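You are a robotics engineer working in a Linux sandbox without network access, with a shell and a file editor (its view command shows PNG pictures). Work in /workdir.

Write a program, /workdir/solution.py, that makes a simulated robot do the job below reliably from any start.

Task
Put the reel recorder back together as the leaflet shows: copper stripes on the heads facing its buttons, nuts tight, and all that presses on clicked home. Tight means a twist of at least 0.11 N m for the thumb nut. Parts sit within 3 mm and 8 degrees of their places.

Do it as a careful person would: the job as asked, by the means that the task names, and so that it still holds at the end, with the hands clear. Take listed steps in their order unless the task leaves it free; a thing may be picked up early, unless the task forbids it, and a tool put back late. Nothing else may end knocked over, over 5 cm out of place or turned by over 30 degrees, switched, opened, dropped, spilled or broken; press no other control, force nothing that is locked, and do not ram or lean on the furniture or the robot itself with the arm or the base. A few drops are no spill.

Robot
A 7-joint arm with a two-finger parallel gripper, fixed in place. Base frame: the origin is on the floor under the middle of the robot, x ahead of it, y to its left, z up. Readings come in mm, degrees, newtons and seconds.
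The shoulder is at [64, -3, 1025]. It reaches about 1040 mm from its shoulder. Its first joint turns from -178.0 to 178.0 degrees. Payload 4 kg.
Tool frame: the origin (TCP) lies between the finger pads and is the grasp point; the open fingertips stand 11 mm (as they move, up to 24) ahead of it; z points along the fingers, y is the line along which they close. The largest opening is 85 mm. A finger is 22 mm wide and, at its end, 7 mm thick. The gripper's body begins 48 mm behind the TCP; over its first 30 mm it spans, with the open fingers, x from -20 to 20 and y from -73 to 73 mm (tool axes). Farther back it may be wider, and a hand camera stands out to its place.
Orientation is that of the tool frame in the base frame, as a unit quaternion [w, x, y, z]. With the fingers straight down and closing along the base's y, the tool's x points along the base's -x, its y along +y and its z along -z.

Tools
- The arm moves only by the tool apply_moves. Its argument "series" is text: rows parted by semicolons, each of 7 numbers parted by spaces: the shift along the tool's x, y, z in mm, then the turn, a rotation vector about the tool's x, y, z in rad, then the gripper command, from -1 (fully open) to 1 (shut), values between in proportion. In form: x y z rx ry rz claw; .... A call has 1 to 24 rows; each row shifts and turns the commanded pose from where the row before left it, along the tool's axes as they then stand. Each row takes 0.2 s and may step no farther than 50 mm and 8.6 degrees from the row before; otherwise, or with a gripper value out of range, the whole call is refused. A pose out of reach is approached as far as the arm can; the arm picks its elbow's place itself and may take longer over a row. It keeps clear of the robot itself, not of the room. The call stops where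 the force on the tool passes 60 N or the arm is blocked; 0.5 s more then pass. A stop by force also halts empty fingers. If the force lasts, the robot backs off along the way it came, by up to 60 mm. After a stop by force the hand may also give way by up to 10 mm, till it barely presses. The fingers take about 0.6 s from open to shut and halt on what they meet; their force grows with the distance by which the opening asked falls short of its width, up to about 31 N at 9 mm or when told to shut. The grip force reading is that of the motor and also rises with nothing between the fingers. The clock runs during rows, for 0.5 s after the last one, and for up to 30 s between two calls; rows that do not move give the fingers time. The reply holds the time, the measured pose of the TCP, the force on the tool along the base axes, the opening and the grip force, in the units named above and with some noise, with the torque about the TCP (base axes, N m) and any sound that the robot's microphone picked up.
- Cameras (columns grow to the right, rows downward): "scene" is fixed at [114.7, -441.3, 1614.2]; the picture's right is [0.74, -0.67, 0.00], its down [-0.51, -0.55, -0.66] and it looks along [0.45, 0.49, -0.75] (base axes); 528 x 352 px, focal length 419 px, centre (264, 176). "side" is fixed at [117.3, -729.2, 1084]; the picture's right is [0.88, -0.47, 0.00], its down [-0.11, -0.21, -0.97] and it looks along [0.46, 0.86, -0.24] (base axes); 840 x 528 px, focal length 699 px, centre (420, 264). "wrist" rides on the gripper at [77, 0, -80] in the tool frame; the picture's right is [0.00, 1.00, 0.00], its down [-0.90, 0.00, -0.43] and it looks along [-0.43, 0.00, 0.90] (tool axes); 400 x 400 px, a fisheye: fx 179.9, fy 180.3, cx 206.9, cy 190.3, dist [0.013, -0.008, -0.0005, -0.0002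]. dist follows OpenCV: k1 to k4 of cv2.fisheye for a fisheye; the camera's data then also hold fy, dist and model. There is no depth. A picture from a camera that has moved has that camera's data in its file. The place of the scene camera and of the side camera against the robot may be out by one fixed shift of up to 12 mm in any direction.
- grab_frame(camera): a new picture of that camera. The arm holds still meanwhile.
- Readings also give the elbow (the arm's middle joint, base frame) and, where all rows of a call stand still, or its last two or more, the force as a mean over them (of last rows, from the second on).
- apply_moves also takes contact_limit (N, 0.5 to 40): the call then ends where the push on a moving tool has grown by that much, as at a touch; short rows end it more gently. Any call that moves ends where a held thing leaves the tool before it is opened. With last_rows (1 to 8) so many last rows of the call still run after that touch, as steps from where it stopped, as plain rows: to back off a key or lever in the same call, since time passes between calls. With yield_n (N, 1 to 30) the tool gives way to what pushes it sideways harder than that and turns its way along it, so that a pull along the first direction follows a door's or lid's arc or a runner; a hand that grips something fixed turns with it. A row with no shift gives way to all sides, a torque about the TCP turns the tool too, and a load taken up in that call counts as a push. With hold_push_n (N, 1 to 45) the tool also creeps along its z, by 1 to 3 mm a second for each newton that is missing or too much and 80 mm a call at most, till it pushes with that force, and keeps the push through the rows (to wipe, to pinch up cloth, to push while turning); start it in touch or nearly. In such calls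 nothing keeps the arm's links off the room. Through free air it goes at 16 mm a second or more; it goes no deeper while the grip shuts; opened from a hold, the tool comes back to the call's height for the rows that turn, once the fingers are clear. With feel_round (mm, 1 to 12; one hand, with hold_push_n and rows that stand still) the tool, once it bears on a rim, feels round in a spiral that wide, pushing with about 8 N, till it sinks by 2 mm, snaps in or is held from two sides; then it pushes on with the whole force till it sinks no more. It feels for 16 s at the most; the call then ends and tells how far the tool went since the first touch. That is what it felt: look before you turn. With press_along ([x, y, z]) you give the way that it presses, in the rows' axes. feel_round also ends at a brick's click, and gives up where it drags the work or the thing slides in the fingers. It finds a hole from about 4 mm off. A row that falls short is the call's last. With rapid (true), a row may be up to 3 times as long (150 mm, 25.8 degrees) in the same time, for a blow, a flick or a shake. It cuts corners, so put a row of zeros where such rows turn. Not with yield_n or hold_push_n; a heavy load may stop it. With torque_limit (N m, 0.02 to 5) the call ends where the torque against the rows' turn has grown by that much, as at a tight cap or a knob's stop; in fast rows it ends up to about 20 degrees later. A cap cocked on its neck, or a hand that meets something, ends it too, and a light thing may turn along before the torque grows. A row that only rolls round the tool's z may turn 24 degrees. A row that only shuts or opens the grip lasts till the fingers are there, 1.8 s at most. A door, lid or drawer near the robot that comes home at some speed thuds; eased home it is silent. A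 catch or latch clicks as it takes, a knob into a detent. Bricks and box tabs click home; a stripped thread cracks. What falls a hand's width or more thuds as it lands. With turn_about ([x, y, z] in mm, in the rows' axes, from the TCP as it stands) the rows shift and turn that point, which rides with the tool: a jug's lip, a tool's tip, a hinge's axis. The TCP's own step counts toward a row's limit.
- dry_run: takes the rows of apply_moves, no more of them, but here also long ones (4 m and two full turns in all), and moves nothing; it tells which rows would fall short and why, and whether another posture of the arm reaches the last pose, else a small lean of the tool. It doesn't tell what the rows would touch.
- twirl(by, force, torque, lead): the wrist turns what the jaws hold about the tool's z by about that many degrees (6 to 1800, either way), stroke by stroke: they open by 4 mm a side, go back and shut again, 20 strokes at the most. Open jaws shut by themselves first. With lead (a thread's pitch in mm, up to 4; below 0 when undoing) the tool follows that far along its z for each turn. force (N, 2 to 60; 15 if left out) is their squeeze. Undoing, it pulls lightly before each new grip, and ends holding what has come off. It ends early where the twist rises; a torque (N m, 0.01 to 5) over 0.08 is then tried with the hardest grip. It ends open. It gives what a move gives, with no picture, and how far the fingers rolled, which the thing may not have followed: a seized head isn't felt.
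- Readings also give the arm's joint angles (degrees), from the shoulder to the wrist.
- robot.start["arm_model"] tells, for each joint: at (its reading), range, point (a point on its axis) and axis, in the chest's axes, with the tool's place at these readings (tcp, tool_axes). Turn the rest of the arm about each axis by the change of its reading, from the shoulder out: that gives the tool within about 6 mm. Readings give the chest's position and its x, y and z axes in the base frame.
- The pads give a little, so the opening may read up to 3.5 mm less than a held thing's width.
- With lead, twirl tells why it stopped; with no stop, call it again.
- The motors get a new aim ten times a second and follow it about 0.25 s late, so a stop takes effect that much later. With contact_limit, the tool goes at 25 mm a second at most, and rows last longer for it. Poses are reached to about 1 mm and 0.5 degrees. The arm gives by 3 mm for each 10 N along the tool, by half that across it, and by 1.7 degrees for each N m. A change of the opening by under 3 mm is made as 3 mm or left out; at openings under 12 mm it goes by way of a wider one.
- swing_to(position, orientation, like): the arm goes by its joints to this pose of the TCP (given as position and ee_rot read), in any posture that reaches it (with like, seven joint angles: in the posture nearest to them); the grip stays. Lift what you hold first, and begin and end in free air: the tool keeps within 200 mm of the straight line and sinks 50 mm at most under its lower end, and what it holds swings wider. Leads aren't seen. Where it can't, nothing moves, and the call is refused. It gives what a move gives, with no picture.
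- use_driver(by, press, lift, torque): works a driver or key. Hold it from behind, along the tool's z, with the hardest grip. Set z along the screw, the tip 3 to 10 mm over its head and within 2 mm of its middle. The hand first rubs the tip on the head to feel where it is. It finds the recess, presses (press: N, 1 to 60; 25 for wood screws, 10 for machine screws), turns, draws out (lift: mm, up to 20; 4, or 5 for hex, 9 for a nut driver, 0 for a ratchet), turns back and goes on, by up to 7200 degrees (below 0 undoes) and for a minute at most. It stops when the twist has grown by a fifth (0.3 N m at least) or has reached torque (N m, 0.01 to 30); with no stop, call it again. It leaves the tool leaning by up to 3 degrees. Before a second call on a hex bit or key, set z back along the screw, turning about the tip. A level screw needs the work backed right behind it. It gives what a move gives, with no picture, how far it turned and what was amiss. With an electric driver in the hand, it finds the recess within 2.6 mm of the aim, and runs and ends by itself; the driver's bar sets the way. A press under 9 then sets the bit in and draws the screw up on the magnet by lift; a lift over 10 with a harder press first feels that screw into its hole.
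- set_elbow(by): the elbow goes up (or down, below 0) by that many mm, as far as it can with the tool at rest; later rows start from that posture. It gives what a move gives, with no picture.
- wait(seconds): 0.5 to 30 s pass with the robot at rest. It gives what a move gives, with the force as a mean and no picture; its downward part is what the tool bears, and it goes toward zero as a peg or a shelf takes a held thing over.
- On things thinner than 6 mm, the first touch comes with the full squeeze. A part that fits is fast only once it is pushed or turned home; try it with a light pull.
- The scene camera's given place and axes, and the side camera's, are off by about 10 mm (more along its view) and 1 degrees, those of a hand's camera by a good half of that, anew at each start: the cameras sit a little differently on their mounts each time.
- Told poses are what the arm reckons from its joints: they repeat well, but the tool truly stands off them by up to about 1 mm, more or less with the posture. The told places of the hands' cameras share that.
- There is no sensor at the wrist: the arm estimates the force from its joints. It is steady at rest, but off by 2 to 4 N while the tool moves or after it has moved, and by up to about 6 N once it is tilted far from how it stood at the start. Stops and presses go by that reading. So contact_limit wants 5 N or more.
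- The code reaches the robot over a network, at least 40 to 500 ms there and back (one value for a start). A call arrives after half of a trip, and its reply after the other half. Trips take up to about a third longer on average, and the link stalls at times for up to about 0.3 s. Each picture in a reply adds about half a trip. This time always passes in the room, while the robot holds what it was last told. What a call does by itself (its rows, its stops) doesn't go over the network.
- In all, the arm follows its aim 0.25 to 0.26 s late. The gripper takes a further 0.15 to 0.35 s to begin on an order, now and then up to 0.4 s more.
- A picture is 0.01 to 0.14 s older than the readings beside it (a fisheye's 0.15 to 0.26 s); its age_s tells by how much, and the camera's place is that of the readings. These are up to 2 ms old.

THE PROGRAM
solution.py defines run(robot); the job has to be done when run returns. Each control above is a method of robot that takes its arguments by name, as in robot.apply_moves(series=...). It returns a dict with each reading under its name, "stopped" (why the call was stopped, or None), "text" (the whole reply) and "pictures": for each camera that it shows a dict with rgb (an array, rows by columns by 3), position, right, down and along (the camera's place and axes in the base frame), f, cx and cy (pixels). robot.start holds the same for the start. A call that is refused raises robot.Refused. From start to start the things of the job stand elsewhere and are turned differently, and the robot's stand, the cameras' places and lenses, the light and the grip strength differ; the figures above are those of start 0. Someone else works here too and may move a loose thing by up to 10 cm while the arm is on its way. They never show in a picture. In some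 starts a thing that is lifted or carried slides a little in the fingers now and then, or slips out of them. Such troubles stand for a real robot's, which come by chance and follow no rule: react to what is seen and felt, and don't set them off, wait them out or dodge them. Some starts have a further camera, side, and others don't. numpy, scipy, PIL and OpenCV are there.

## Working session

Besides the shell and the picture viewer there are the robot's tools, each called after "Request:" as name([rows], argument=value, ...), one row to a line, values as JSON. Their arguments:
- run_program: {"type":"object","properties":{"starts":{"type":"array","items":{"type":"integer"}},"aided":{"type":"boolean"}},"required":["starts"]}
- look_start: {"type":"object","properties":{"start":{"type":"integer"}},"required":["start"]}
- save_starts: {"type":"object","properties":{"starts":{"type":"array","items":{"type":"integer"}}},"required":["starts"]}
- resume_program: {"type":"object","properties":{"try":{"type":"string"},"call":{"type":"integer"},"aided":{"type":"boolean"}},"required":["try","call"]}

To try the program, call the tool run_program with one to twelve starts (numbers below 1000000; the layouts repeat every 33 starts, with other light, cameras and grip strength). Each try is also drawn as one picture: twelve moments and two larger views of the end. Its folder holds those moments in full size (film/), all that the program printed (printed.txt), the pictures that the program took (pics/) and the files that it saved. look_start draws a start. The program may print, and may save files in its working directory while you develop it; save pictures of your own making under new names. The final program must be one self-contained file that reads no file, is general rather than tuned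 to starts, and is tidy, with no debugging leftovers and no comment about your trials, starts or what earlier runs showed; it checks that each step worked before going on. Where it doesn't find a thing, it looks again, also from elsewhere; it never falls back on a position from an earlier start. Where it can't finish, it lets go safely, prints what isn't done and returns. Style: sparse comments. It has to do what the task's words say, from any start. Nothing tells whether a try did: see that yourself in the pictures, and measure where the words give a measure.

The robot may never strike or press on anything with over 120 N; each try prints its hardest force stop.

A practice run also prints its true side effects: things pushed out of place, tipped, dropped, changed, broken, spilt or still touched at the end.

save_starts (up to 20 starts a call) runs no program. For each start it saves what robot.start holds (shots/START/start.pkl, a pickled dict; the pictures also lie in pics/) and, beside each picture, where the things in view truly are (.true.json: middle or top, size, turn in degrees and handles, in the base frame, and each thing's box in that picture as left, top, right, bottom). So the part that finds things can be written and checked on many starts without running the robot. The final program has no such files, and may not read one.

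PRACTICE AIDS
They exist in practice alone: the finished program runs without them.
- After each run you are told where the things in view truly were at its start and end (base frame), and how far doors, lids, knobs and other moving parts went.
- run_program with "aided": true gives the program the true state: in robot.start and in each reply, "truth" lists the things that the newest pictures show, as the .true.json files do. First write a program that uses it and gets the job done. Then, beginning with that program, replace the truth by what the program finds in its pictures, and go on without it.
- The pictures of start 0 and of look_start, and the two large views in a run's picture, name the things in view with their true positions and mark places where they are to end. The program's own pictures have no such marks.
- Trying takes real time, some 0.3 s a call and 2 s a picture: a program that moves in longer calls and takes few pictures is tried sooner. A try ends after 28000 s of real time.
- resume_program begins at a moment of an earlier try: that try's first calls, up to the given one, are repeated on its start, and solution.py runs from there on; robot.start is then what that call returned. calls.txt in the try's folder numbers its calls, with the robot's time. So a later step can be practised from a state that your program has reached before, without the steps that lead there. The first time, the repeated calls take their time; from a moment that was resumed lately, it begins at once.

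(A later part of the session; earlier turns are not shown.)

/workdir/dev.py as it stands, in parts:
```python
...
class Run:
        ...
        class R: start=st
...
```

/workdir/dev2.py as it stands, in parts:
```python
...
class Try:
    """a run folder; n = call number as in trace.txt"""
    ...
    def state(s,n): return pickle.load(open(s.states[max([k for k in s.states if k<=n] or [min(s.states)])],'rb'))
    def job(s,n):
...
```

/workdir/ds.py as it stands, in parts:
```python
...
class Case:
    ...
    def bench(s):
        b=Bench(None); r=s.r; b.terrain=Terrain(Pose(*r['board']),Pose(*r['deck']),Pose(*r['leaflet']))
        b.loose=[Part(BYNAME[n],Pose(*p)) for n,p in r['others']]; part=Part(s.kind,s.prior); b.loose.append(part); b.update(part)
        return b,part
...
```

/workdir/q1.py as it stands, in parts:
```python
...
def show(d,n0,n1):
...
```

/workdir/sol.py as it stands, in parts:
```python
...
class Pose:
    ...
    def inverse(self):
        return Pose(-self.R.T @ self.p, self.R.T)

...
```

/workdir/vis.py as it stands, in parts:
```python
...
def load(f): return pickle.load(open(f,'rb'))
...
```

```bash
cd /workdir && cat src/i_job.py; cat q1.py; cat dev2.py; ls runs/026_start28 runs/026_start28/film
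```

```text
# ---------------------------------------------------------------- the job

# Parts that only slide onto a post, and how far the post reaches above their seat.
SLIDING = {GUIDE: 21, PINCH: 21, REEL_TABLE: 36, FULL_REEL: 26, EMPTY_REEL: 26}
# The twists asked for in turn; the lower one is for fingers that slip short of the higher.
NUT_TWISTS, NUT_PITCH = (0.19, 0.19, 0.19, 0.15, 0.15), 1.0
ATTEMPTS = 12


class Job:
    def __init__(self, robot):
        self.arm = Arm(robot)
        self.bench = Bench(self.arm)
        self.todo = list(STEPS)
        self.carried = None

    @property
    def wanted(self):
        return [kind for kind, _ in self.todo]

    def seat(self):
        kind, (u, v, foot) = self.todo[0]
        return self.bench.terrain.deck @ flat(u, v, foot + kind.half[2], 0)

    def work(self):
        failures, lost_at = 0, None
        while self.todo:
            try:
                if self.carried:
                    self.set_aside()
                if not self.bench.surveyed or failures == ATTEMPTS // 2:
                    self.bench.take_stock(self.wanted)
                elif lost_at is not None:
                    self.bench.search_near(lost_at, self.wanted)
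                elif failures and failures % 2 == 0:
                    self.bench.survey(self.wanted)
                lost_at = None
                self.fetch()
                self.fit()
                failures = 0
            except (Trouble, self.arm.robot.Refused) as trouble:
                failures += 1
                if failures == ATTEMPTS:
                    raise
                print('%s: %s; trying again' % (self.wanted[0].name, trouble))
                if isinstance(trouble, Lost):
                    lost_at = trouble.place

    def withdraw(self):
        """Sets down whatever is held, and takes the hand well clear."""
        arm = self.arm
        if self.carried:
            with suppress(Trouble):
                self.set_aside()
        if self.carried:
            arm.ease(arm.pose.shifted(-UP * 400), 8)
            self.release(min(arm.opening + 8, 85))
        arm.rise(1080)

    # Taking and putting down.

    def fetch(self):
        """Takes the next part in a grip that suits its seat, moving it or its neighbours first where needed."""
        bench, kind, seat = self.bench, self.wanted[0], self.seat()
        if kind not in [part.kind for part in bench.loose]:
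            bench.survey(self.wanted)
        choice = [part for part in bench.loose if part.kind is kind]
        if not choice:
            raise Trouble('it is nowhere in sight')
        part = min(choice, key=lambda part: np.linalg.norm(part.pose.p - seat.p))
        for moves in range(6):
            bench.inspect(part)
            ready = part.pose.tilt < 3 and (part.sure or moves > 1) and not bench.covered(part)
            grip = ready and bench.planner.to_seat(part, seat)
            if grip:
                return self.pick(part, grip)
            self.shift(part, [])
        raise Trouble('it will not stand')

    def shift(self, part, spared):
        """Moves a part to a free place, or else the neighbour that is in its way."""
        bench = self.bench
        grip = not bench.covered(part) and (bench.planner.to_clearing(part) or bench.planner.out_of_corner(part))
        if grip:
            self.pick(part, grip)
            return self.put_down(grip.goal)
        stroke = not bench.covered(part) and bench.planner.stroke(part)
        if stroke:
            return self.push(part, *stroke)
        gaps = {other: np.linalg.norm(other.cloud - part.pose.p, axis=1).min()
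                for other in bench.loose if other not in spared + [part]}
        if len(spared) > 1 or min(gaps.values(), default=np.inf) > 70:
            bench.bad_grips.clear()
            raise Trouble('there is no way to grip the %s' % part.kind.name)
        neighbour = min(gaps, key=gaps.get)
        bench.inspect(neighbour)
        self.shift(neighbour, spared + [part])

    def push(self, part, start, end):
        arm, way = self.arm, unit(end.p - start.p)
        arm.asked = 0
        self.bench.update()
        self.bench.pilot.travel(start.shifted(UP * 30))
        if arm.ease(start):
            arm.ease(end, 15)
        part.pose, part.views = part.pose.shifted(way * max((arm.pose.p - start.p) @ way - RUN_UP, 0)), ()
        arm.ease(arm.pose.shifted(UP * 30 - way * 4))

    def pick(self, part, grip):
        """Takes a part after a last look from just above it."""
        arm, bench, before = self.arm, self.bench, part.pose
        arm.asked = grip.opening
        bench.update()
        bench.pilot.travel(backed(grip.on(part), STANDOFF))
        bench.refit(part, arm.look())
        bench.update(part)
        if angle(before.R[:, 2], part.pose.R[:, 2]) > 12 or bench.terrain.tool_gap(grip.on(part), grip.opening, 1) < -1.5:
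            raise Trouble('the %s lies otherwise than it seemed' % part.kind.name)
        arm.go(backed(grip.on(part), STANDOFF - 12))
        self.clasp(part, grip, 14, 15)
        bench.loose.remove(part)

    def clasp(self, part, grip, lift, pull):
        """Closes on a part and lifts it; lets go and backs away if anything feels wrong."""
        arm, tool, part.views = self.arm, grip.on(part), ()
        if arm.ease(tool) or np.linalg.norm(arm.pose.p - tool.p) < 1.5:
            arm.grip(0)
            narrowest = min(part.kind.size) if part.kind.radius < 20 else grip.width
            if narrowest - 4.5 < arm.opening < grip.width + 3 and arm.ease(arm.pose.shifted(UP * lift), pull):
                self.carried = part, grip
                return
        self.bench.bad_grips.append(tool)
        self.release(grip.opening)
        raise Trouble('the grip on the %s failed' % part.kind.name)

    def check_hold(self):
        if self.arm.opening < 3 or 'left the tool' in (self.arm.stopped or ''):
            self.carried = None
            raise Lost('it slipped out of the fingers', self.arm.pose.p)

    def carry(self, goal):
        part, grip = self.carried
        try:
            self.bench.pilot.travel(goal, grip.held @ part.kind.surface(300)[0])
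        finally:
            self.check_hold()

    def release(self, opening):
        arm = self.arm
        arm.grip(opening)
        self.carried = None
        arm.ease(backed(arm.pose, 12))
        arm.go(backed(arm.pose, 25))

    def put_down(self, goal):
        arm, (part, grip) = self.arm, self.carried
        self.carry(goal.shifted(UP * 32))
        arm.ease(goal, 8)
        part.pose = arm.pose @ grip.held
        if part.pose.tilt < 45:
            part.pose = Pose(part.pose.p, align(part.pose.R[:, 2], UP) @ part.pose.R)
        self.bench.loose.append(part)
        self.release(grip.width + slacks(grip.width)[0])
        self.bench.update()

    def set_aside(self):
        arm, planner, (part, grip) = self.arm, self.bench.planner, self.carried
        arm.grip(0)
        self.check_hold()
        self.bench.update()
        goal = planner.put_down(part.kind, grip.held, grip.width, grip.pitch, planner.clearings(arm.pose.p, part.kind.radius))
        if not goal:
            raise Trouble('there is no free place for the %s' % part.kind.name)
        self.put_down(goal)

    # Fitting.

    def fit(self):
        """Puts the carried part on its seat and makes sure that it is home."""
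        arm, bench, (part, grip) = self.arm, self.bench, self.carried
        kind, arm.clicked = part.kind, False
        goal = self.insert()
        tight = kind is NUT and self.tighten()
        self.release(grip.width + (10 if kind is NUT else 5))
        part.pose = goal @ grip.held
        if not arm.clicked or kind is NUT:
            proud = self.press_home(part, goal.yaw)
            if proud < -2.5:
                raise Lost('it fell off its seat', part.pose.p)
            if proud > 2.2 or not (tight if kind is NUT else arm.clicked or kind in SLIDING):
                self.take_back(part, grip, proud)
                raise Trouble('it did not go home')
        bench.seated.append(part)
        bench.bad_grips.clear()
        bench.update()
        self.todo.pop(0)

    def hover(self, goal):
        """Brings the carried part over its seat, and returns the goal as corrected by a look from there."""
        arm, bench, (part, grip) = self.arm, self.bench, self.carried
        self.carry(goal.shifted(UP * (14 - bench.terrain.gap(goal @ grip.held @ part.kind.cloud, 2))))
        local = bench.terrain.deck.inverse @ goal
        view = bench.deck_view([arm.pose @ grip.held @ (part.kind.cloud * 1.2)])
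        return fit_outline([view], bench.terrain.deck, DECK_EDGES, [4, 2, 2], near=local.p[:2])[0] @ local

    def insert(self):
        """Lowers the carried part onto its seat, feeling for it where needed; returns the tool's pose there."""
        arm, (part, grip) = self.arm, self.carried
        kind, goals = part.kind, [grip.goal]
        if kind.symmetry == 4:
            # A cap's socket is oblong, and hidden.
            goals += [goal for goal in self.bench.planner.seatings(kind, self.seat(), grip.held, grip.width)
                      if abs(goal.R[:, 0] @ grip.goal.R[:, 0]) < 0.5][:1]
        for reach, goal in product((3, 5), goals):
            goal = self.hover(goal)
            above = goal.shifted(UP * (arm.pose.p[2] - goal.p[2]))
            arm.go(above.shifted(-UP * 2))
            arm.ease(goal.shifted(-UP), 7)
            if self.enter(kind, goal, reach) or arm.opening < 3:
                return goal
            arm.ease(above, 40)
        raise Trouble('it does not go onto its seat')

    def enter(self, kind, goal, reach):
        """From the first touch on; tells whether the part is on far enough to be let go."""
        arm = self.arm
        if kind is NUT:
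            if reach > 3 or arm.pose.p[2] - goal.p[2] > 7.5:
                arm.push_down(8, [STILL] * 3, feel_round=reach)
            arm.push_down(6, [[0, 0, 0, 0, 0, np.radians(15)]] * 12)
            start = arm.pose
            arm.go(start.shifted(UP * 12), 2, contact_limit=11)
            return arm.pose.p[2] - start.p[2] < 3
        if kind not in SLIDING:
            arm.push_down(30, [STILL] * 3, feel_round=reach)
            return arm.clicked or arm.pose.p[2] - goal.p[2] < 4
        if arm.pose.p[2] - goal.p[2] > SLIDING[kind] / 2:
            arm.push_down(9, [STILL] * 3, feel_round=reach)
        return arm.pose.p[2] - goal.p[2] < SLIDING[kind] - 7

    def tighten(self):
        """Runs a nut down; tells whether the twist rose to that of a tight one."""
        arm = self.arm
        for twist in NUT_TWISTS:
            arm.note(arm.robot.twirl(by=1800, lead=NUT_PITCH, torque=twist))
            if 'torque asked' in (arm.stopped or ''):
                return True
        return False

    def unscrew(self):
        arm = self.arm
        for _ in range(4):
            arm.note(arm.robot.twirl(by=-1800, lead=-NUT_PITCH, torque=0.4))
            if arm.stopped:
                break
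        arm.asked = 0

    def press_home(self, part, heading):
        """Bears on a part with the fingertips, and tells how far it then stands proud."""
        arm, kind = self.arm, part.kind
        opening = min(0.6 * kind.size[0], 16) if kind in SLIDING else 0
        top = Pose(part.pose.p + UP * (kind.half[2] + tip_ahead(opening)), hand(heading))
        self.bench.pilot.travel(top.shifted(UP * (SLIDING.get(kind, 14) + 8)))
        arm.grip(opening)
        arm.ease(top.shifted(-UP * 7), 6)
        proud = arm.pose.p[2] - top.p[2]
        if kind is not NUT and proud > (1.5 if kind in SLIDING else -2.5):
            arm.push_down(15 if kind in SLIDING or proud > 9 else 45, [STILL] * 12)
            if not arm.clicked and kind not in SLIDING and proud < 9:
                arm.send([np.r_[0, 0, by, 0, 0, 0] for by in (1, 1, 1, 1, 0, 0, -4)])
            proud = max(arm.pose.p[2] - top.p[2], -2)
        arm.go(arm.pose.shifted(UP * 40), 10)
        return proud

    def take_back(self, part, grip, proud):
        arm = self.arm
        part.pose = part.pose.shifted(UP * max(proud, 0))
        grip.opening = grip.width + 5
        arm.asked = grip.opening
        arm.go(backed(grip.on(part), STANDOFF))
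        if part.kind is NUT:
            arm.ease(grip.on(part))
            self.unscrew()
            part.pose = arm.pose @ grip.held
        self.clasp(part, grip, SLIDING.get(part.kind, 22) + 10, 40)


def run(robot):
    job = Job(robot)
    try:
        job.work()
        print('The recorder is together.')
    except (Trouble, robot.Refused) as trouble:
        print('Stopped at the %s: %s. Not fitted: %s.' % (job.wanted[0].name, trouble, ', '.join(k.name for k in job.wanted)))
    job.withdraw()
from dev2 import *
import re
def show(d,n0,n1):
    t=Try(d)
    for n in range(n0,n1+1):
        name,k,r=t.log[n]
        if name in('dry_run',): continue
        o={a:b for a,b in k.items() if a not in('series',)}
        if 'position' in r:
            w,x,y,z=r['ee_rot']; R=Rotation.from_quat([x,y,z,w]).as_matrix()
            print(n,name,str(o)[:40],np.round(r['position'],1),'lean %.0f'%angle(R[:,2],-UP),'w',r['gripper_width'],np.round(r['ft_force']),[int(j) for j in r['joint angles']],(r['stopped'] or '')[:70])
        else: print(n,name)
if __name__=='__main__': show(sys.argv[1],int(sys.argv[2]),int(sys.argv[3]))
from dev import *
import dev
BYNAME={k.name:k for k in [k for k,_ in STEPS]+[STAND]}
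class Try:
    """a run folder; n = call number as in trace.txt"""
    def __init__(s,d,n0=0):
        s.d=d=d if d.startswith('runs') else 'runs/'+d; s.log=pickle.load(open(d+'/log.pkl','rb'))['log']; s.n0=n0
        w=85; s.shots={}
        for n,(name,k,r) in enumerate(s.log):
            w=r.get('gripper_width',w)
            if name=='grab_frame': s.shots[n+n0]=w
        fs=sorted(int(os.path.basename(f).split('_')[0]) for f in glob.glob(d+'/pics/*_wrist.png'))
        s.file=dict(zip(sorted(s.shots)[::-1],fs[::-1]))
        s.states={int(os.path.basename(f).split('_')[1]):f for f in glob.glob(d+'/state_*.pkl')}
    def state(s,n): return pickle.load(open(s.states[max([k for k in s.states if k<=n] or [min(s.states)])],'rb'))
    def job(s,n):
        st=s.state(n); job=Job.__new__(Job); a=job.arm=Arm.__new__(Arm); a.clicked=False
        a.shoulder,a.upper,a.fore,a.wrist=st['geo']; a.mount=Pose(*st['mount']); a.camera_error=st['error']; a.asked=st['asked']
        a.note([r for _,_,r in s.log[:n-s.n0+1] if 'position' in r][-1])
        b=job.bench=Bench(a); L=lambda ps:[Part(BYNAME[n],Pose(*p)) for n,p in ps]
        b.loose,b.seated,b.stands=L(st['loose']),L(st['seated']),L(st['stands']); b.terrain=Terrain(Pose(*st['board']),Pose(*st['deck']),Pose(*st['leaflet'])); b.chart(b.terrain.board,b.terrain.deck)
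        job.todo=STEPS[len(STEPS)-st['todo']:]; c=st['carried']
        job.carried=c and (Part(BYNAME[c[0]],a.pose@Pose(*c[1])),Grip(Pose(*c[1]),c[2],c[3],Pose(*c[4]),c[5]))
        return job
    def view(s,n):
        st=s.state(n); return View(getpic(s.d,s.file[n]),Pose(*st['mount']),s.shots[n],st['error'])
    def truth(s,n,name=''):
        for _,_,r in s.log[n-s.n0::-1]:
            if r.get('truth'): return [t for t in r['truth'] if name in t['name']]
    def sheet(s,ns,out='v/s.png',cols=4,size=400):
        ims=[]
        for n in ns:
            im=cv2.resize(u8(s.view(n).rgb),(size,size)); cv2.putText(im,str(n),(2,14),0,.5,(255,255,0)); ims.append(im)
        save(ims,out,cols)
def save(ims,out='v/s.png',cols=4):
    ims=ims+[np.zeros_like(ims[0])]*(-len(ims)%cols)
    Image.fromarray(np.vstack([np.hstack(ims[i:i+cols]) for i in range(0,len(ims),cols)])).save(out)
runs/026_start28:
calls.txt
calls_full.txt
film
film.png
log.pkl
pics
printed.txt
refits.pkl
solution.py
state_070_fetch_erase_head.pkl
state_100_fit.pkl
state_109_fetch_play_head.pkl
state_119_fit.pkl
state_129_fetch_head_cover.pkl
state_147_fit.pkl
state_156_fetch_guide_roller.pkl
state_166_fit.pkl
state_178_fetch_guide_roller.pkl
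state_197_fit.pkl
state_209_fetch_pinch_roller.pkl
state_219_fit.pkl
state_232_fetch_thumb_nut.pkl
state_281_fit.pkl
state_301_fetch_thumb_nut.pkl
state_312_fit.pkl
state_330_fetch_thumb_nut.pkl
state_340_fit.pkl
state_358_fetch_reel_table.pkl
state_391_fit.pkl
state_403_fetch_reel_table.pkl
state_413_fit.pkl
state_425_fetch_full_reel.pkl
state_435_fit.pkl
state_447_fetch_empty_reel.pkl
state_457_fit.pkl
state_469_fetch_reel_keeper.pkl
state_479_fit.pkl
state_488_fetch_reel_keeper.pkl
state_498_fit.pkl
state_507_fetch_red_cap.pkl
state_543_fit.pkl
state_560_fetch_green_cap.pkl
state_578_fit.pkl
state_596_fetch_knob.pkl
state_613_fit.pkl
state_622_fetch_knob.pkl
state_636_fetch_knob.pkl
state_680_fetch_knob.pkl
state_693_fetch_knob.pkl
state_734_fetch_knob.pkl
state_747_fetch_knob.pkl
state_826_fetch_knob.pkl
state_842_fetch_knob.pkl
state_886_fetch_knob.pkl
state_900_fetch_knob.pkl
state_944_fetch_knob.pkl
state_958_fetch_knob.pkl
trace.txt

runs/026_start28/film:
00_0s.png
01_51s.png
02_85s.png
03_168s.png
04_276s.png
05_425s.png
06_687s.png
07_1048s.png
08_1310s.png
09_1613s.png
10_1885s.png
11_2207s.png
```

View /workdir/runs/026_start28/film.png

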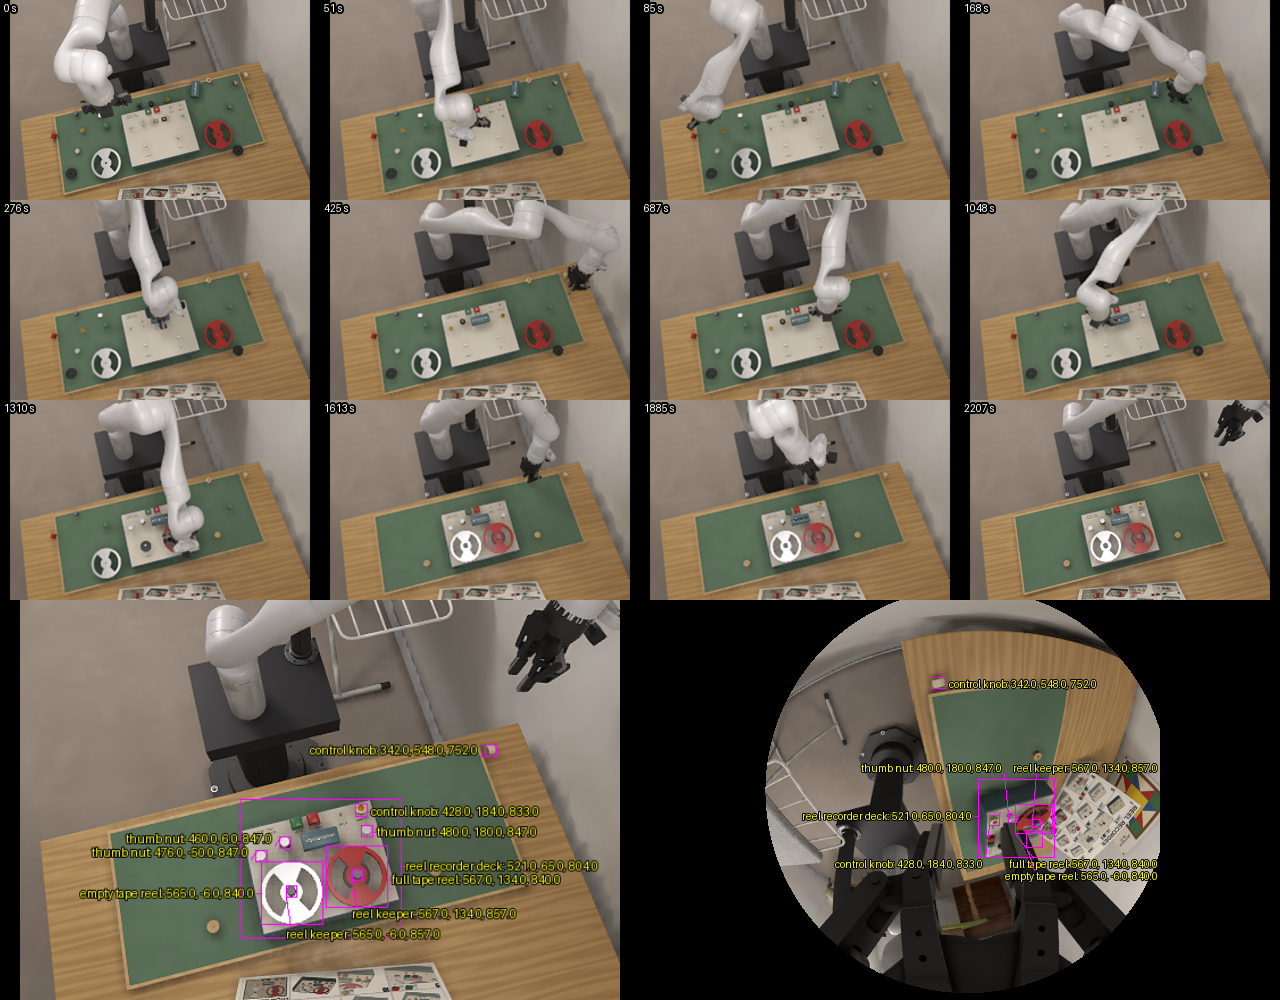

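```bash
cd /workdir && python3 -W ignore q1.py 026_start28 622 650; python3 -W ignore q1.py 026_start28 838 854; python3 -W ignore -c "
from dev2 import *
t=Try('026_start28')
print(t.log[636][2]['text'])
print(t.log[636][1]['series'])
j=t.job(636); T=j.bench.terrain
print('board',T.board.p,T.board.yaw,'deck',T.deck.p,T.deck.yaw,'leaf',T.leaflet.p,T.leaflet.yaw, 'sh',j.arm.shoulder)
print(T.board.inverse@np.array([342,548,752.]))
"
```

```text
622 apply_moves {} [426.9 182.4 887.2] lean 2 w 29.6 [-1.  1.  0.] [25, 23, 0, 108, -2, 46, 4] 
624 apply_moves {} [358.  547.8 802.3] lean 12 w 29.6 [-1.  2. -0.] [57, 66, -21, 42, 24, 85, 66] 
625 grab_frame
627 apply_moves {} [290.1 533.1 818.1] lean 28 w 29.6 [ 0. -1. -0.] [49, 41, -14, 104, -22, 12, -33] 
628 apply_moves {} [277.3 531.  815.5] lean 35 w 29.6 [-1.  1.  0.] [37, 44, -30, 111, -34, -2, -40] 
629 set_elbow {'by': 300} [276.9 531.1 815.6] lean 35 w 29.6 [-1.  0. -0.] [48, 41, -14, 112, 75, -9, -154] 
630 grab_frame
632 apply_moves {} [333.1 547.  805. ] lean 12 w 29.6 [-1. -1. -0.] [38, 71, -61, 54, 46, 80, -83] 
633 set_elbow {'by': 300} [333.3 546.9 805.4] lean 12 w 29.6 [-1.  1.  0.] [52, 59, -14, 56, 2, 71, -61] 
634 grab_frame
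636 apply_moves {} [334.5 549.6 814.9] lean 23 w 38.4 [0. 2. 0.] [67, 66, -14, 41, 29, 89, -1] stopped in row 16: the arm was blocked (hand on something outside); th
637 apply_moves {} [339.1 528.5 801.8] lean 0 w 38.4 [-1.  1. -0.] [50, 55, -24, 69, 22, 60, 3] 
638 set_elbow {'by': 300} [339.  528.6 802. ] lean 0 w 38.4 [-1.  1.  0.] [53, 54, -18, 69, 17, 59, 7] 
639 grab_frame
641 apply_moves {} [295.4 491.1 809.7] lean 12 w 38.4 [-0. -0. -1.] [48, 44, -15, 91, 0, 39, -20] 
642 grab_frame
643 apply_moves {} [337.6 540.  804.5] lean 13 w 38.4 [-1.  1.  1.] [55, 62, -11, 49, 3, 79, -22] 
644 grab_frame
646 apply_moves {} [328.9 564.1 811.3] lean 21 w 38.4 [-0.  0.  1.] [70, 68, -7, 36, 22, 90, 3] stopped in row 10: the arm was blocked; the commanded pose is now the 
648 apply_moves {} [366.7 455.8 859.2] lean 24 w 38.4 [ 1. -1. -1.] [16, 49, -47, 90, 16, 43, 80] 
649 set_elbow {'by': 300} [366.6 456.1 859. ] lean 24 w 38.4 [-1. -0. -1.] [38, 40, -7, 91, -26, 46, 114] 
650 grab_frame
838 apply_moves {} [332.9 546.4 804.6] lean 12 w 38.4 [-0.  1.  1.] [38, 71, -61, 55, 46, 80, -83] 
839 set_elbow {'by': 300} [333.  546.5 805. ] lean 12 w 38.4 [-0. -0. -0.] [50, 60, -19, 56, 6, 71, -63] 
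840 grab_frame
842 apply_moves {} [327.2 567.4 810.9] lean 21 w 38.4 [ 1.  1. -0.] [67, 69, -19, 36, 32, 91, -4] stopped in row 15: the arm was blocked; the commanded pose is now the 
844 apply_moves {} [339.3 528.5 801.6] lean 0 w 38.4 [ 1.  2. -2.] [48, 56, -28, 69, 27, 60, 0] 
845 set_elbow {'by': 300} [339.3 528.6 801.9] lean 0 w 38.4 [ 1.  1. -2.] [55, 53, -13, 69, 12, 58, 9] 
846 grab_frame
848 apply_moves {} [295.4 491.2 809.7] lean 12 w 38.4 [-0.  1.  1.] [51, 43, -11, 91, -3, 40, -16] 
849 grab_frame
850 apply_moves {} [337.5 540.4 804.9] lean 12 w 38.4 [-0.  1. -1.] [57, 61, -6, 50, 0, 78, -21] 
851 grab_frame
853 apply_moves {} [332.6 550.2 813.4] lean 22 w 38.4 [1. 2. 1.] [71, 65, -3, 42, 19, 86, 5] stopped in row 11: the arm was blocked (hand on something outside); th
t: 1692.1
position: [334.5, 549.6, 814.9]
ee_rot: [0.194, 0.757, 0.624, -0.023]
ft_force: [0.0, 2.3, 0.5]
torque: [-0.26, 0.06, -0.04]
gripper_width: 38.4
grasp_force: 0.1
joint angles: [67.6, 66.7, -14.5, 41.7, 29.6, 89.1, -1.1]
elbow: [212.0, 354.9, 1193.0]
joints allow a turn about the tool's z of: [190.0, -180.0]
the wrist leant on something, up to 67 N
chest position: [0.2, -0.0, 1024.9]
chest axes: [[1.0, 0.0, 0.0], [0.0, 1.0, 0.0], [0.0, 0.0, 1.0]]
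hardest press of base, trunk or arm so far: 67 N
stops so far: 1
stopped in row 16: the arm was blocked (hand on something outside); the commanded pose is now the measured one
-0.57675 -1.56365 -0.28628 -0.02495 0.02926 -0.09801 0.10588; -0.41219 -1.60434 -0.34032 -0.02778 0.02659 -0.09800 0.10588; -0.24397 -1.62631 -0.39397 -0.03033 0.02364 -0.09800 0.10588; -0.07435 -1.62915 -0.44715 -0.03257 0.02045 -0.09800 0.10588; 0.09434 -1.61274 -0.49979 -0.03447 0.01705 -0.09800 0.10588; 0.25977 -1.57723 -0.55180 -0.03602 0.01347 -0.09800 0.10588; 0.41961 -1.52309 -0.60310 -0.03720 0.00975 -0.09800 0.10588; 0.57162 -1.45108 -0.65363 -0.03799 0.00594 -0.09800 0.10588; 0.71363 -1.36224 -0.70331 -0.03840 0.00206 -0.09801 0.10588; 0.84365 -1.25789 -0.75205 -0.03841 -0.00184 -0.09801 0.10588; 0.95982 -1.13960 -0.79980 -0.03803 -0.00572 -0.09801 0.10588; 1.06051 -1.00917 -0.84647 -0.03725 -0.00954 -0.09802 0.10588; 1.14433 -0.86860 -0.89201 -0.03610 -0.01326 -0.09802 0.10588; 1.21013 -0.72007 -0.93633 -0.03457 -0.01684 -0.09803 0.10588; 1.25707 -0.56588 -0.97938 -0.03269 -0.02026 -0.09803 0.10588; 0.00000 0.00000 0.00000 0.00000 0.00000 0.00000 0.10588
board [490.7   65.44 749.18] -90.80042131638963 deck [520.34  64.88 824.18] -90.93587869416004 leaf [744.25  50.41 740.18] -100.77143481896793 sh [  60.2    -0.02 1024.9 ]
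[-480.43 -155.43    2.82]
```

```bash
cd /workdir && cat > q4.py <<'E'
from dev2 import *
import re,collections
for d in sorted(glob.glob('runs/0[12]*_start*')):
    if not os.path.exists(d+'/log.pkl'): continue
    try: log=pickle.load(open(d+'/log.pkl','rb'))['log']
    except Exception as e: continue
    out=[]
    for n,(name,k,r) in enumerate(log):
        tx=r.get('text','') if isinstance(r,dict) else ''
        m=re.findall(r'(the \w+ (?:leant|struck|rammed)[^\n]*|blocked[^\n;]*)',tx or '')
        if m and 'position' in r:
            w,x,y,z=r['ee_rot']; R=Rotation.from_quat([x,y,z,w]).as_matrix()
            out.append((n,m,np.round(r['position']),np.round(np.array(r['position'])-R[:,2]*300),r.get('elbow')))
    hp=[re.findall(r'hardest press[^\n]*',r.get('text','') or '') for _,_,r in log[-3:]]
    if out or any(hp):
        print(d,hp[-1])
        for o in out[:14]: print('   ',*o)
E
python3 -W ignore q4.py; grep -il "leant\|ram" runs/02*/printed.txt | head; ls runs/026_start28/pics | head
```

```text
runs/020_start1 ['hardest press of base, trunk or arm so far: 83 N']
    267 ['the forearm leant on something, up to 22 N', 'blocked (forearm on something outside)'] [297. 270. 839.] [ 192.  329. 1114.] [-53.0, 395.0, 932.1]
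    268 ['the forearm leant on something, up to 58 N'] [262. 243. 826.] [ 205.  341. 1104.] [-50.1, 396.0, 932.1]
    269 ['the forearm leant on something, up to 63 N', 'blocked (forearm on something outside)'] [262. 244. 826.] [ 205.  342. 1104.] [-49.0, 396.0, 932.2]
    270 ['the forearm leant on something, up to 6 N'] [ 261.  244. 1079.] [ 204.  342. 1357.] [-43.9, 380.0, 1173.0]
    272 ['the forearm leant on something, up to 16 N', 'blocked (forearm on something outside)'] [261. 240. 830.] [ 203.  345. 1105.] [-52.0, 395.0, 931.9]
    273 ['the forearm leant on something, up to 86 N', 'blocked (forearm on something outside)'] [270. 262. 845.] [ 193.  338. 1125.] [-53.1, 397.0, 943.1]
    274 ['the forearm leant on something, up to 57 N', 'blocked (forearm on something outside)'] [262. 270. 862.] [ 185.  340. 1143.] [-44.9, 399.1, 942.9]
runs/020_start10 []
    200 ['the forearm leant on something, up to 44 N', 'blocked (forearm on something outside)'] [239. 238. 814.] [ 194.  342. 1092.] [-47.0, 388.0, 902.1]
    201 ['the forearm leant on something, up to 15 N'] [ 418. -360.  806.] [ 473. -393. 1099.] [456.0, -81.9, 1140.9]
runs/020_start25 []
    164 ['the forearm leant on something, up to 15 N', 'blocked (forearm on something outside)'] [327. 361. 882.] [ 206.  347. 1156.] [0.8, 405.9, 930.1]
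    165 ['the forearm leant on something, up to 8 N'] [327. 361. 882.] [ 206.  347. 1156.] [0.8, 405.9, 930.1]
    166 ['the forearm leant on something, up to 7 N'] [326. 361. 881.] [ 204.  347. 1155.] [-14.2, 406.1, 941.0]
runs/020_start28 ['hardest press of base, trunk or arm so far: 68 N']
    61 ['the wrist leant on something, up to 69 N', 'blocked (hand on something outside)'] [324. 555. 815.] [ 256.  649. 1091.] [222.8, 351.9, 1188.0]
runs/026_start28 ['hardest press of base, trunk or arm so far: 67 N']
    636 ['the wrist leant on something, up to 67 N', 'blocked (hand on something outside)'] [334. 550. 815.] [ 272.  646. 1092.] [212.0, 354.9, 1193.0]
    646 ['the wrist leant on something, up to 31 N', 'blocked'] [329. 564. 811.] [ 273.  658. 1091.] [197.0, 366.0, 1180.1]
    648 ['the wrist leant on something, up to 21 N'] [367. 456. 859.] [ 428.  349. 1133.] [367.0, 82.9, 1301.1]
    693 ['the wrist leant on something, up to 64 N', 'blocked (hand on something outside)'] [334. 549. 815.] [ 274.  644. 1093.] [155.8, 370.9, 1199.2]
    702 ['the wrist leant on something, up to 27 N', 'blocked'] [329. 565. 812.] [ 277.  656. 1093.] [173.8, 373.1, 1183.1]
    704 ['the wrist leant on something, up to 9 N'] [367. 456. 860.] [ 428.  350. 1135.] [331.8, 110.1, 1326.2]
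    747 ['the wrist leant on something, up to 62 N', 'blocked (hand on something outside)'] [332. 552. 813.] [ 271.  647. 1091.] [203.0, 357.1, 1194.9]
    756 ['the wrist leant on something, up to 59 N', 'blocked (hand on something outside)'] [339. 549. 815.] [ 278.  645. 1093.] [202.9, 357.1, 1194.8]
    842 ['the wrist leant on something, up to 27 N', 'blocked'] [327. 567. 811.] [ 272.  659. 1091.] [216.9, 361.2, 1173.0]
    853 ['the wrist leant on something, up to 47 N', 'blocked (hand on something outside)'] [333. 550. 813.] [ 273.  645. 1092.] [190.0, 361.2, 1198.0]
    900 ['the wrist leant on something, up to 24 N', 'blocked'] [328. 567. 810.] [ 271.  659. 1090.] [211.1, 363.0, 1175.9]
    910 ['the wrist leant on something, up to 55 N', 'blocked (hand on something outside)'] [333. 550. 814.] [ 273.  645. 1092.] [177.0, 364.9, 1200.1]
    958 ['the wrist leant on something, up to 60 N', 'blocked (hand on something outside)'] [331. 552. 814.] [ 269.  645. 1092.] [161.2, 368.9, 1199.9]
    967 ['the wrist leant on something, up to 60 N', 'blocked (hand on something outside)'] [333. 550. 815.] [ 273.  645. 1093.] [177.0, 363.9, 1200.1]
000_scene.json
000_scene.png
000_side.json
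000_side.png
000_wrist.json
000_wrist.png
005_wrist.json
005_wrist.png
008_wrist.json
008_wrist.png
```

```bash
cd /workdir && cat > q5.py <<'E'
from dev2 import *
import re,collections
for d in sorted(glob.glob('runs/02[36]_start*')+glob.glob('runs/01[69]_start*')):
    if not os.path.exists(d+'/log.pkl'): continue
    t=Try(d); log=t.log
    st=t.state(10000); B=Pose(*st['board']); L=st['geo'][3]
    E=[];W=[];J=[]
    for n,(name,k,r) in enumerate(log):
        if 'position' in r and 'elbow' in r:
            w,x,y,z=r['ee_rot']; R=Rotation.from_quat([x,y,z,w]).as_matrix()
            E.append(r['elbow']); W.append(B.inverse@(np.array(r['position'])-R[:,2]*L)); J.append(r['joint angles'][2])
    E,W,J=np.array(E),np.array(W),np.array(J)
    print(d[5:],'board',np.round(B.p[:2]),round(B.yaw),'L %.0f'%L,'elbow zmin',E[E[:,2].argmin()].round(),'n<1100:',(E[:,2]<1100).sum(),'|j3|max %.0f'%abs(J).max(),'wrist x %.0f %.0f ymin %.0f'%(W[:,0].min(),W[:,0].max(),W[:,1].min()))
E
python3 -W ignore q5.py
```

```text
016_start14 board [543. 178.] -90 L 310 elbow zmin [ 254.  362. 1114.] n<1100: 0 |j3|max 84 wrist x -447 492 ymin -317
016_start2 board [643. 120.] -90 L 310 elbow zmin [ 330.  295. 1157.] n<1100: 0 |j3|max 56 wrist x -422 387 ymin -354
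016_start24 board [ 379. -248.] -136 L 310 elbow zmin [ 111. -402. 1139.] n<1100: 0 |j3|max 81 wrist x -517 509 ymin -309
016_start5 board [391.   1.] -90 L 310 elbow zmin [-118. -370. 1115.] n<1100: 0 |j3|max 164 wrist x -506 478 ymin -351
019_start0 board [541. 149.] -90 L 310 elbow zmin [ 298.  330. 1133.] n<1100: 0 |j3|max 63 wrist x -489 598 ymin -432
019_start1 board [444. 150.] -90 L 310 elbow zmin [ 114.  416. 1060.] n<1100: 17 |j3|max 128 wrist x -502 482 ymin -318
019_start10 board [397.  30.] -91 L 310 elbow zmin [ 342.  282. 1161.] n<1100: 0 |j3|max 100 wrist x -520 488 ymin -337
019_start11 board [390.  -0.] -90 L 310 elbow zmin [-119. -370. 1118.] n<1100: 0 |j3|max 163 wrist x -467 520 ymin -316
019_start12 board [490. 151.] -90 L 310 elbow zmin [ 355.  284. 1123.] n<1100: 0 |j3|max 68 wrist x -468 491 ymin -337
019_start2 board [643. 119.] -90 L 310 elbow zmin [ 343.  283. 1156.] n<1100: 0 |j3|max 55 wrist x -422 391 ymin -354
019_start3 board [449. 116.] -90 L 310 elbow zmin [ 376.  256. 1133.] n<1100: 0 |j3|max 74 wrist x -501 641 ymin -334
019_start4 board [540. 100.] -90 L 310 elbow zmin [ 378.  245. 1152.] n<1100: 0 |j3|max 65 wrist x -473 579 ymin -314
019_start6 board [394.   9.] -90 L 310 elbow zmin [-111. -368. 1137.] n<1100: 0 |j3|max 163 wrist x -581 527 ymin -437
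019_start7 board [390. 101.] -90 L 310 elbow zmin [ 341.  293. 1135.] n<1100: 0 |j3|max 98 wrist x -504 564 ymin -318
019_start8 board [391.  -0.] -90 L 310 elbow zmin [-120. -370. 1115.] n<1100: 0 |j3|max 163 wrist x -502 424 ymin -418
019_start9 board [540.  50.] -90 L 310 elbow zmin [ 448. -139. 1111.] n<1100: 0 |j3|max 63 wrist x -509 508 ymin -327
023_start1 board [443. 150.] -90 L 310 elbow zmin [ 263.  347. 1149.] n<1100: 0 |j3|max 81 wrist x -475 568 ymin -359
023_start11 board [390.  -0.] -90 L 310 elbow zmin [ 456.   89. 1136.] n<1100: 0 |j3|max 121 wrist x -502 634 ymin -344
023_start13 board [390.  -1.] -90 L 310 elbow zmin [ 379.  194. 1218.] n<1100: 0 |j3|max 98 wrist x -517 510 ymin -439
023_start15 board [488. 128.] -91 L 310 elbow zmin [ 331.  300. 1141.] n<1100: 0 |j3|max 46 wrist x -482 256 ymin -432
023_start16 board [490. 101.] -90 L 310 elbow zmin [ 282.  341. 1131.] n<1100: 0 |j3|max 60 wrist x -560 506 ymin -480
023_start17 board [399. 174.] -91 L 310 elbow zmin [ 347.  284. 1144.] n<1100: 0 |j3|max 120 wrist x -444 530 ymin -337
023_start18 board [540. 100.] -90 L 310 elbow zmin [ 357.  282. 1122.] n<1100: 0 |j3|max 66 wrist x -513 564 ymin -318
023_start19 board [590. 150.] -90 L 310 elbow zmin [ 339.  294. 1139.] n<1100: 0 |j3|max 63 wrist x -441 417 ymin -437
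023_start2 board [642. 120.] -90 L 310 elbow zmin [ 419. -189. 1136.] n<1100: 0 |j3|max 52 wrist x -483 601 ymin -378
023_start20 board [491. 100.] -90 L 310 elbow zmin [ 389.  240. 1129.] n<1100: 0 |j3|max 59 wrist x -508 563 ymin -479
023_start21 board [490.  99.] -90 L 310 elbow zmin [ 368.  265. 1135.] n<1100: 0 |j3|max 66 wrist x -497 417 ymin -315
023_start8 board [390.  -0.] -90 L 310 elbow zmin [ 375.  211. 1206.] n<1100: 0 |j3|max 98 wrist x -503 467 ymin -433
026_start15 board [488. 129.] -91 L 310 elbow zmin [ 331.  301. 1139.] n<1100: 0 |j3|max 88 wrist x -480 518 ymin -316
026_start22 board [490.  51.] -90 L 310 elbow zmin [ 300.  317. 1163.] n<1100: 0 |j3|max 76 wrist x -523 612 ymin -384
026_start23 board [440. 100.] -90 L 310 elbow zmin [ 346.  262. 1189.] n<1100: 0 |j3|max 86 wrist x -503 479 ymin -356
026_start25 board [490. 150.] -90 L 310 elbow zmin [479. -12. 986.] n<1100: 2 |j3|max 114 wrist x -504 608 ymin -318
026_start26 board [448.  38.] -90 L 310 elbow zmin [ 292.  302. 1204.] n<1100: 0 |j3|max 77 wrist x -504 512 ymin -489
026_start27 board [490. 150.] -90 L 310 elbow zmin [ 342.  299. 1115.] n<1100: 0 |j3|max 66 wrist x -475 522 ymin -315
026_start28 board [491.  66.] -91 L 310 elbow zmin [ 297.  331. 1132.] n<1100: 0 |j3|max 71 wrist x -594 607 ymin -315
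026_start29 board [486.  91.] -91 L 310 elbow zmin [ 329.  303. 1138.] n<1100: 0 |j3|max 76 wrist x -516 471 ymin -371
026_start30 board [440.  50.] -90 L 310 elbow zmin [ 402. -213. 1147.] n<1100: 0 |j3|max 100 wrist x -502 496 ymin -319
026_start31 board [491. 250.] -90 L 310 elbow zmin [ 259.  355. 1131.] n<1100: 0 |j3|max 65 wrist x -418 438 ymin -319
026_start32 board [440. 100.] -90 L 310 elbow zmin [ 271.  334. 1169.] n<1100: 0 |j3|max 102 wrist x -525 431 ymin -316
026_start8 board [390.  -0.] -90 L 310 elbow zmin [ 372.  216. 1207.] n<1100: 0 |j3|max 101 wrist x -499 437 ymin -378
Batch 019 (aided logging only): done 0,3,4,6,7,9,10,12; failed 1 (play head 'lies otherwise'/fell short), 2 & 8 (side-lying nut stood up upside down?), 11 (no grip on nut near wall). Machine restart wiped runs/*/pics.
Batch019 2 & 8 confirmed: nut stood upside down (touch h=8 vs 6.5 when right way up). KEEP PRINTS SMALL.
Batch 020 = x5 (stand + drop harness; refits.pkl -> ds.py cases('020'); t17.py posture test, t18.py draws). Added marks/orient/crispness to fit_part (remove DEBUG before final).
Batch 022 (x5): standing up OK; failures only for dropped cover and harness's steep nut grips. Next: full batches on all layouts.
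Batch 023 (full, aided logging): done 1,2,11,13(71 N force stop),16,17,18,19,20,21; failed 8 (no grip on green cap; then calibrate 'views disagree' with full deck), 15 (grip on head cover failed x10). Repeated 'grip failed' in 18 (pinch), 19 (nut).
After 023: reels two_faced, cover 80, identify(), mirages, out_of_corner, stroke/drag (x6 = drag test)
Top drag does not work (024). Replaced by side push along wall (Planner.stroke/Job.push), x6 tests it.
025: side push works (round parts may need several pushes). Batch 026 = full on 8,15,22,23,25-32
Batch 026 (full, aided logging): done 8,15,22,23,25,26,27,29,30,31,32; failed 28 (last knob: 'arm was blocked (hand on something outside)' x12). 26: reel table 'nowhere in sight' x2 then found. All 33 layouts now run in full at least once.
```

```bash
cd /workdir && python3 -W ignore -c "
from dev2 import *
import q1
t=Try('026_start25')
ns=[n for n,(a,k,r) in enumerate(t.log) if 'elbow' in r and r['elbow'][2]<1100]
print(ns); q1.show('026_start25',ns[0]-4,ns[-1]+5)
for n in range(ns[0]-4,ns[0]+1):
    if t.log[n][0]=='dry_run': print(n,t.log[n][2]['text'][:600])
"; grep -n "reel table" runs/026_start26/trace.txt | head -40; cat t23.py
```

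```text
[462, 463]
458 apply_moves {} [ 425.1 -287.4  809.6] lean 25 w 24.4 [-1.  1.  2.] [-38, 34, 16, 120, -73, 29, -21] 
459 grab_frame
461 apply_moves {} [ 400.  -287.3  824.9] lean 32 w 24.4 [-2.  0. -1.] [-18, 34, 40, 136, -114, 36, 175] 
462 apply_moves {} [ 397.5 -288.   824.9] lean 34 w 24.4 [ 0.  1. -1.] [0, 94, 114, 139, -109, 117, 175] 
463 set_elbow {'by': 300} [ 397.3 -288.2  824.8] lean 34 w 24.4 [ 1.  1. -1.] [0, 94, 114, 139, -109, 117, 175] 
464 apply_moves {} [ 421.3 -286.7 1000.2] lean 5 w 24.4 [-2.  1.  1.] [7, 57, 106, 93, -60, 99, -19] 
465 apply_moves {} [ 425.  -286.6 1029.3] lean 0 w 24.4 [-2.  1.  1.] [6, 51, 99, 83, -52, 101, -55] 
466 set_elbow {'by': 300} [ 425.  -286.9 1029.6] lean 0 w 24.4 [-2.  2.  2.] [-13, 24, 37, 82, -14, 77, -88] 
467 swing_to {'position': [392.36977414279534, -288.2 [ 393.  -288.2 1029.3] lean 0 w 24.8 [-2. -1.  0.] [-42, 19, -1, 86, 0, 74, 100] 
468 apply_moves {} [ 391.7 -289.3  819.1] lean 35 w 24.4 [-2.  1.  1.] [-69, 35, -27, 139, -8, -25, 119] 
460 every row is in reach
3:68 search 10 views; missing ['reel table'] min match 0.49
4:101 search 21 views; missing ['reel table'] min match 0.49
27:173 search 3 views; missing ['reel table'] min match 0.49
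28:206 search 10 views; missing ['reel table'] min match 0.62
29:241 search 21 views; missing ['reel table'] min match 0.62
91:434 search 3 views; missing ['reel table'] min match 1.38
110:559 == fetch reel table real 2807
111:562 !! refit Lost the reel table is no longer where it lay
112:562 !! refit Lost the reel table is no longer where it lay
113:562 !! fetch Lost the reel table is no longer where it lay
115:605 search 10 views; missing ['reel table', 'knob'] min match 1.50
116:638 search 21 views; missing ['reel table', 'knob'] min match 1.50
117:638 == fetch reel table real 2911
118:642   refit 1 reel table p[ 491.5 -419.1  754.5] tilt 0 yaw -32 m 2.36
119:645   refit 2 reel table p[ 491.8 -418.8  754.5] tilt 0 yaw -32 m 2.24
120:649   refit 3 reel table p[ 492.  -418.7  754.5] tilt 0 yaw -32 m 2.25
121:652   refit 4 reel table p[ 492.  -418.8  754.5] tilt 0 yaw -32 m 2.25
122:656 picked reel table p[ 492.  -418.8  754.5] tilt 0 yaw -32 m 2.25 w 45.9 held [ 0.   0.  18.1] pitch 0
127:670 == fetch reel table real 2972
128:703 search 10 views; missing ['reel table', 'knob'] min match 1.56
129:736 search 21 views; missing ['reel table', 'knob'] min match 1.56
131:736 == fetch reel table real 3031
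132:767 search 10 views; missing ['reel table', 'knob'] min match 1.40
133:802 search 21 views; missing ['reel table', 'knob'] min match 1.40
137:867 == fetch reel table real 3168
138:872   refit 1 reel table p[552.8 243.5 754.5] tilt 0 yaw 160 m 0.39
139:876   refit 2 reel table p[549.4 245.4 754.5] tilt 0 yaw 160 m 1.96
140:879   refit 3 reel table p[549.4 245.2 754.5] tilt 0 yaw 160 m 1.85
145:898   refit 4 reel table p[549.5 244.9 754.5] tilt 0 yaw 160 m 1.44
146:901   refit 5 reel table p[549.5 244.8 754.5] tilt 0 yaw 160 m 1.59
147:905 picked reel table p[549.5 244.8 754.5] tilt 0 yaw 160 m 1.59 w 45.6 held [ 0.   0.  18.1] pitch 0
from dev2 import *
T=Try('023_start8'); job=T.job(772); b=job.bench; a=job.arm; pl=b.planner
part=[p for p in b.loose if p.kind is GREEN_CAP][0]; b.update(part); t=time.time(); g=pl.out_of_corner(part)
print(g and (g.on(part).p.round(1),g.width,g.opening,g.pitch,g.on(part).yaw,g.goal.p.round()),time.time()-t)
b.loose=[part]
for kind,R in ((NUT,np.eye(3)),(GREEN_CAP,turn('z',40)),(KEEPER,turn('x',90))):
  part.kind=kind; print(kind.name)
  for x in (290,284,278,272,260,245):
    row=''
    for y in (0,40,80,130):
        part.pose=Pose(np.array([x,y,749+kind.half[2]]),R); b.update(part); t=time.time(); g=pl.to_clearing(part); h=g or pl.out_of_corner(part)
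        row+=' %4s'%('A' if g else 'b' if h else '-')
    print(x,row,'%.1f s'%(time.time()-t))
```

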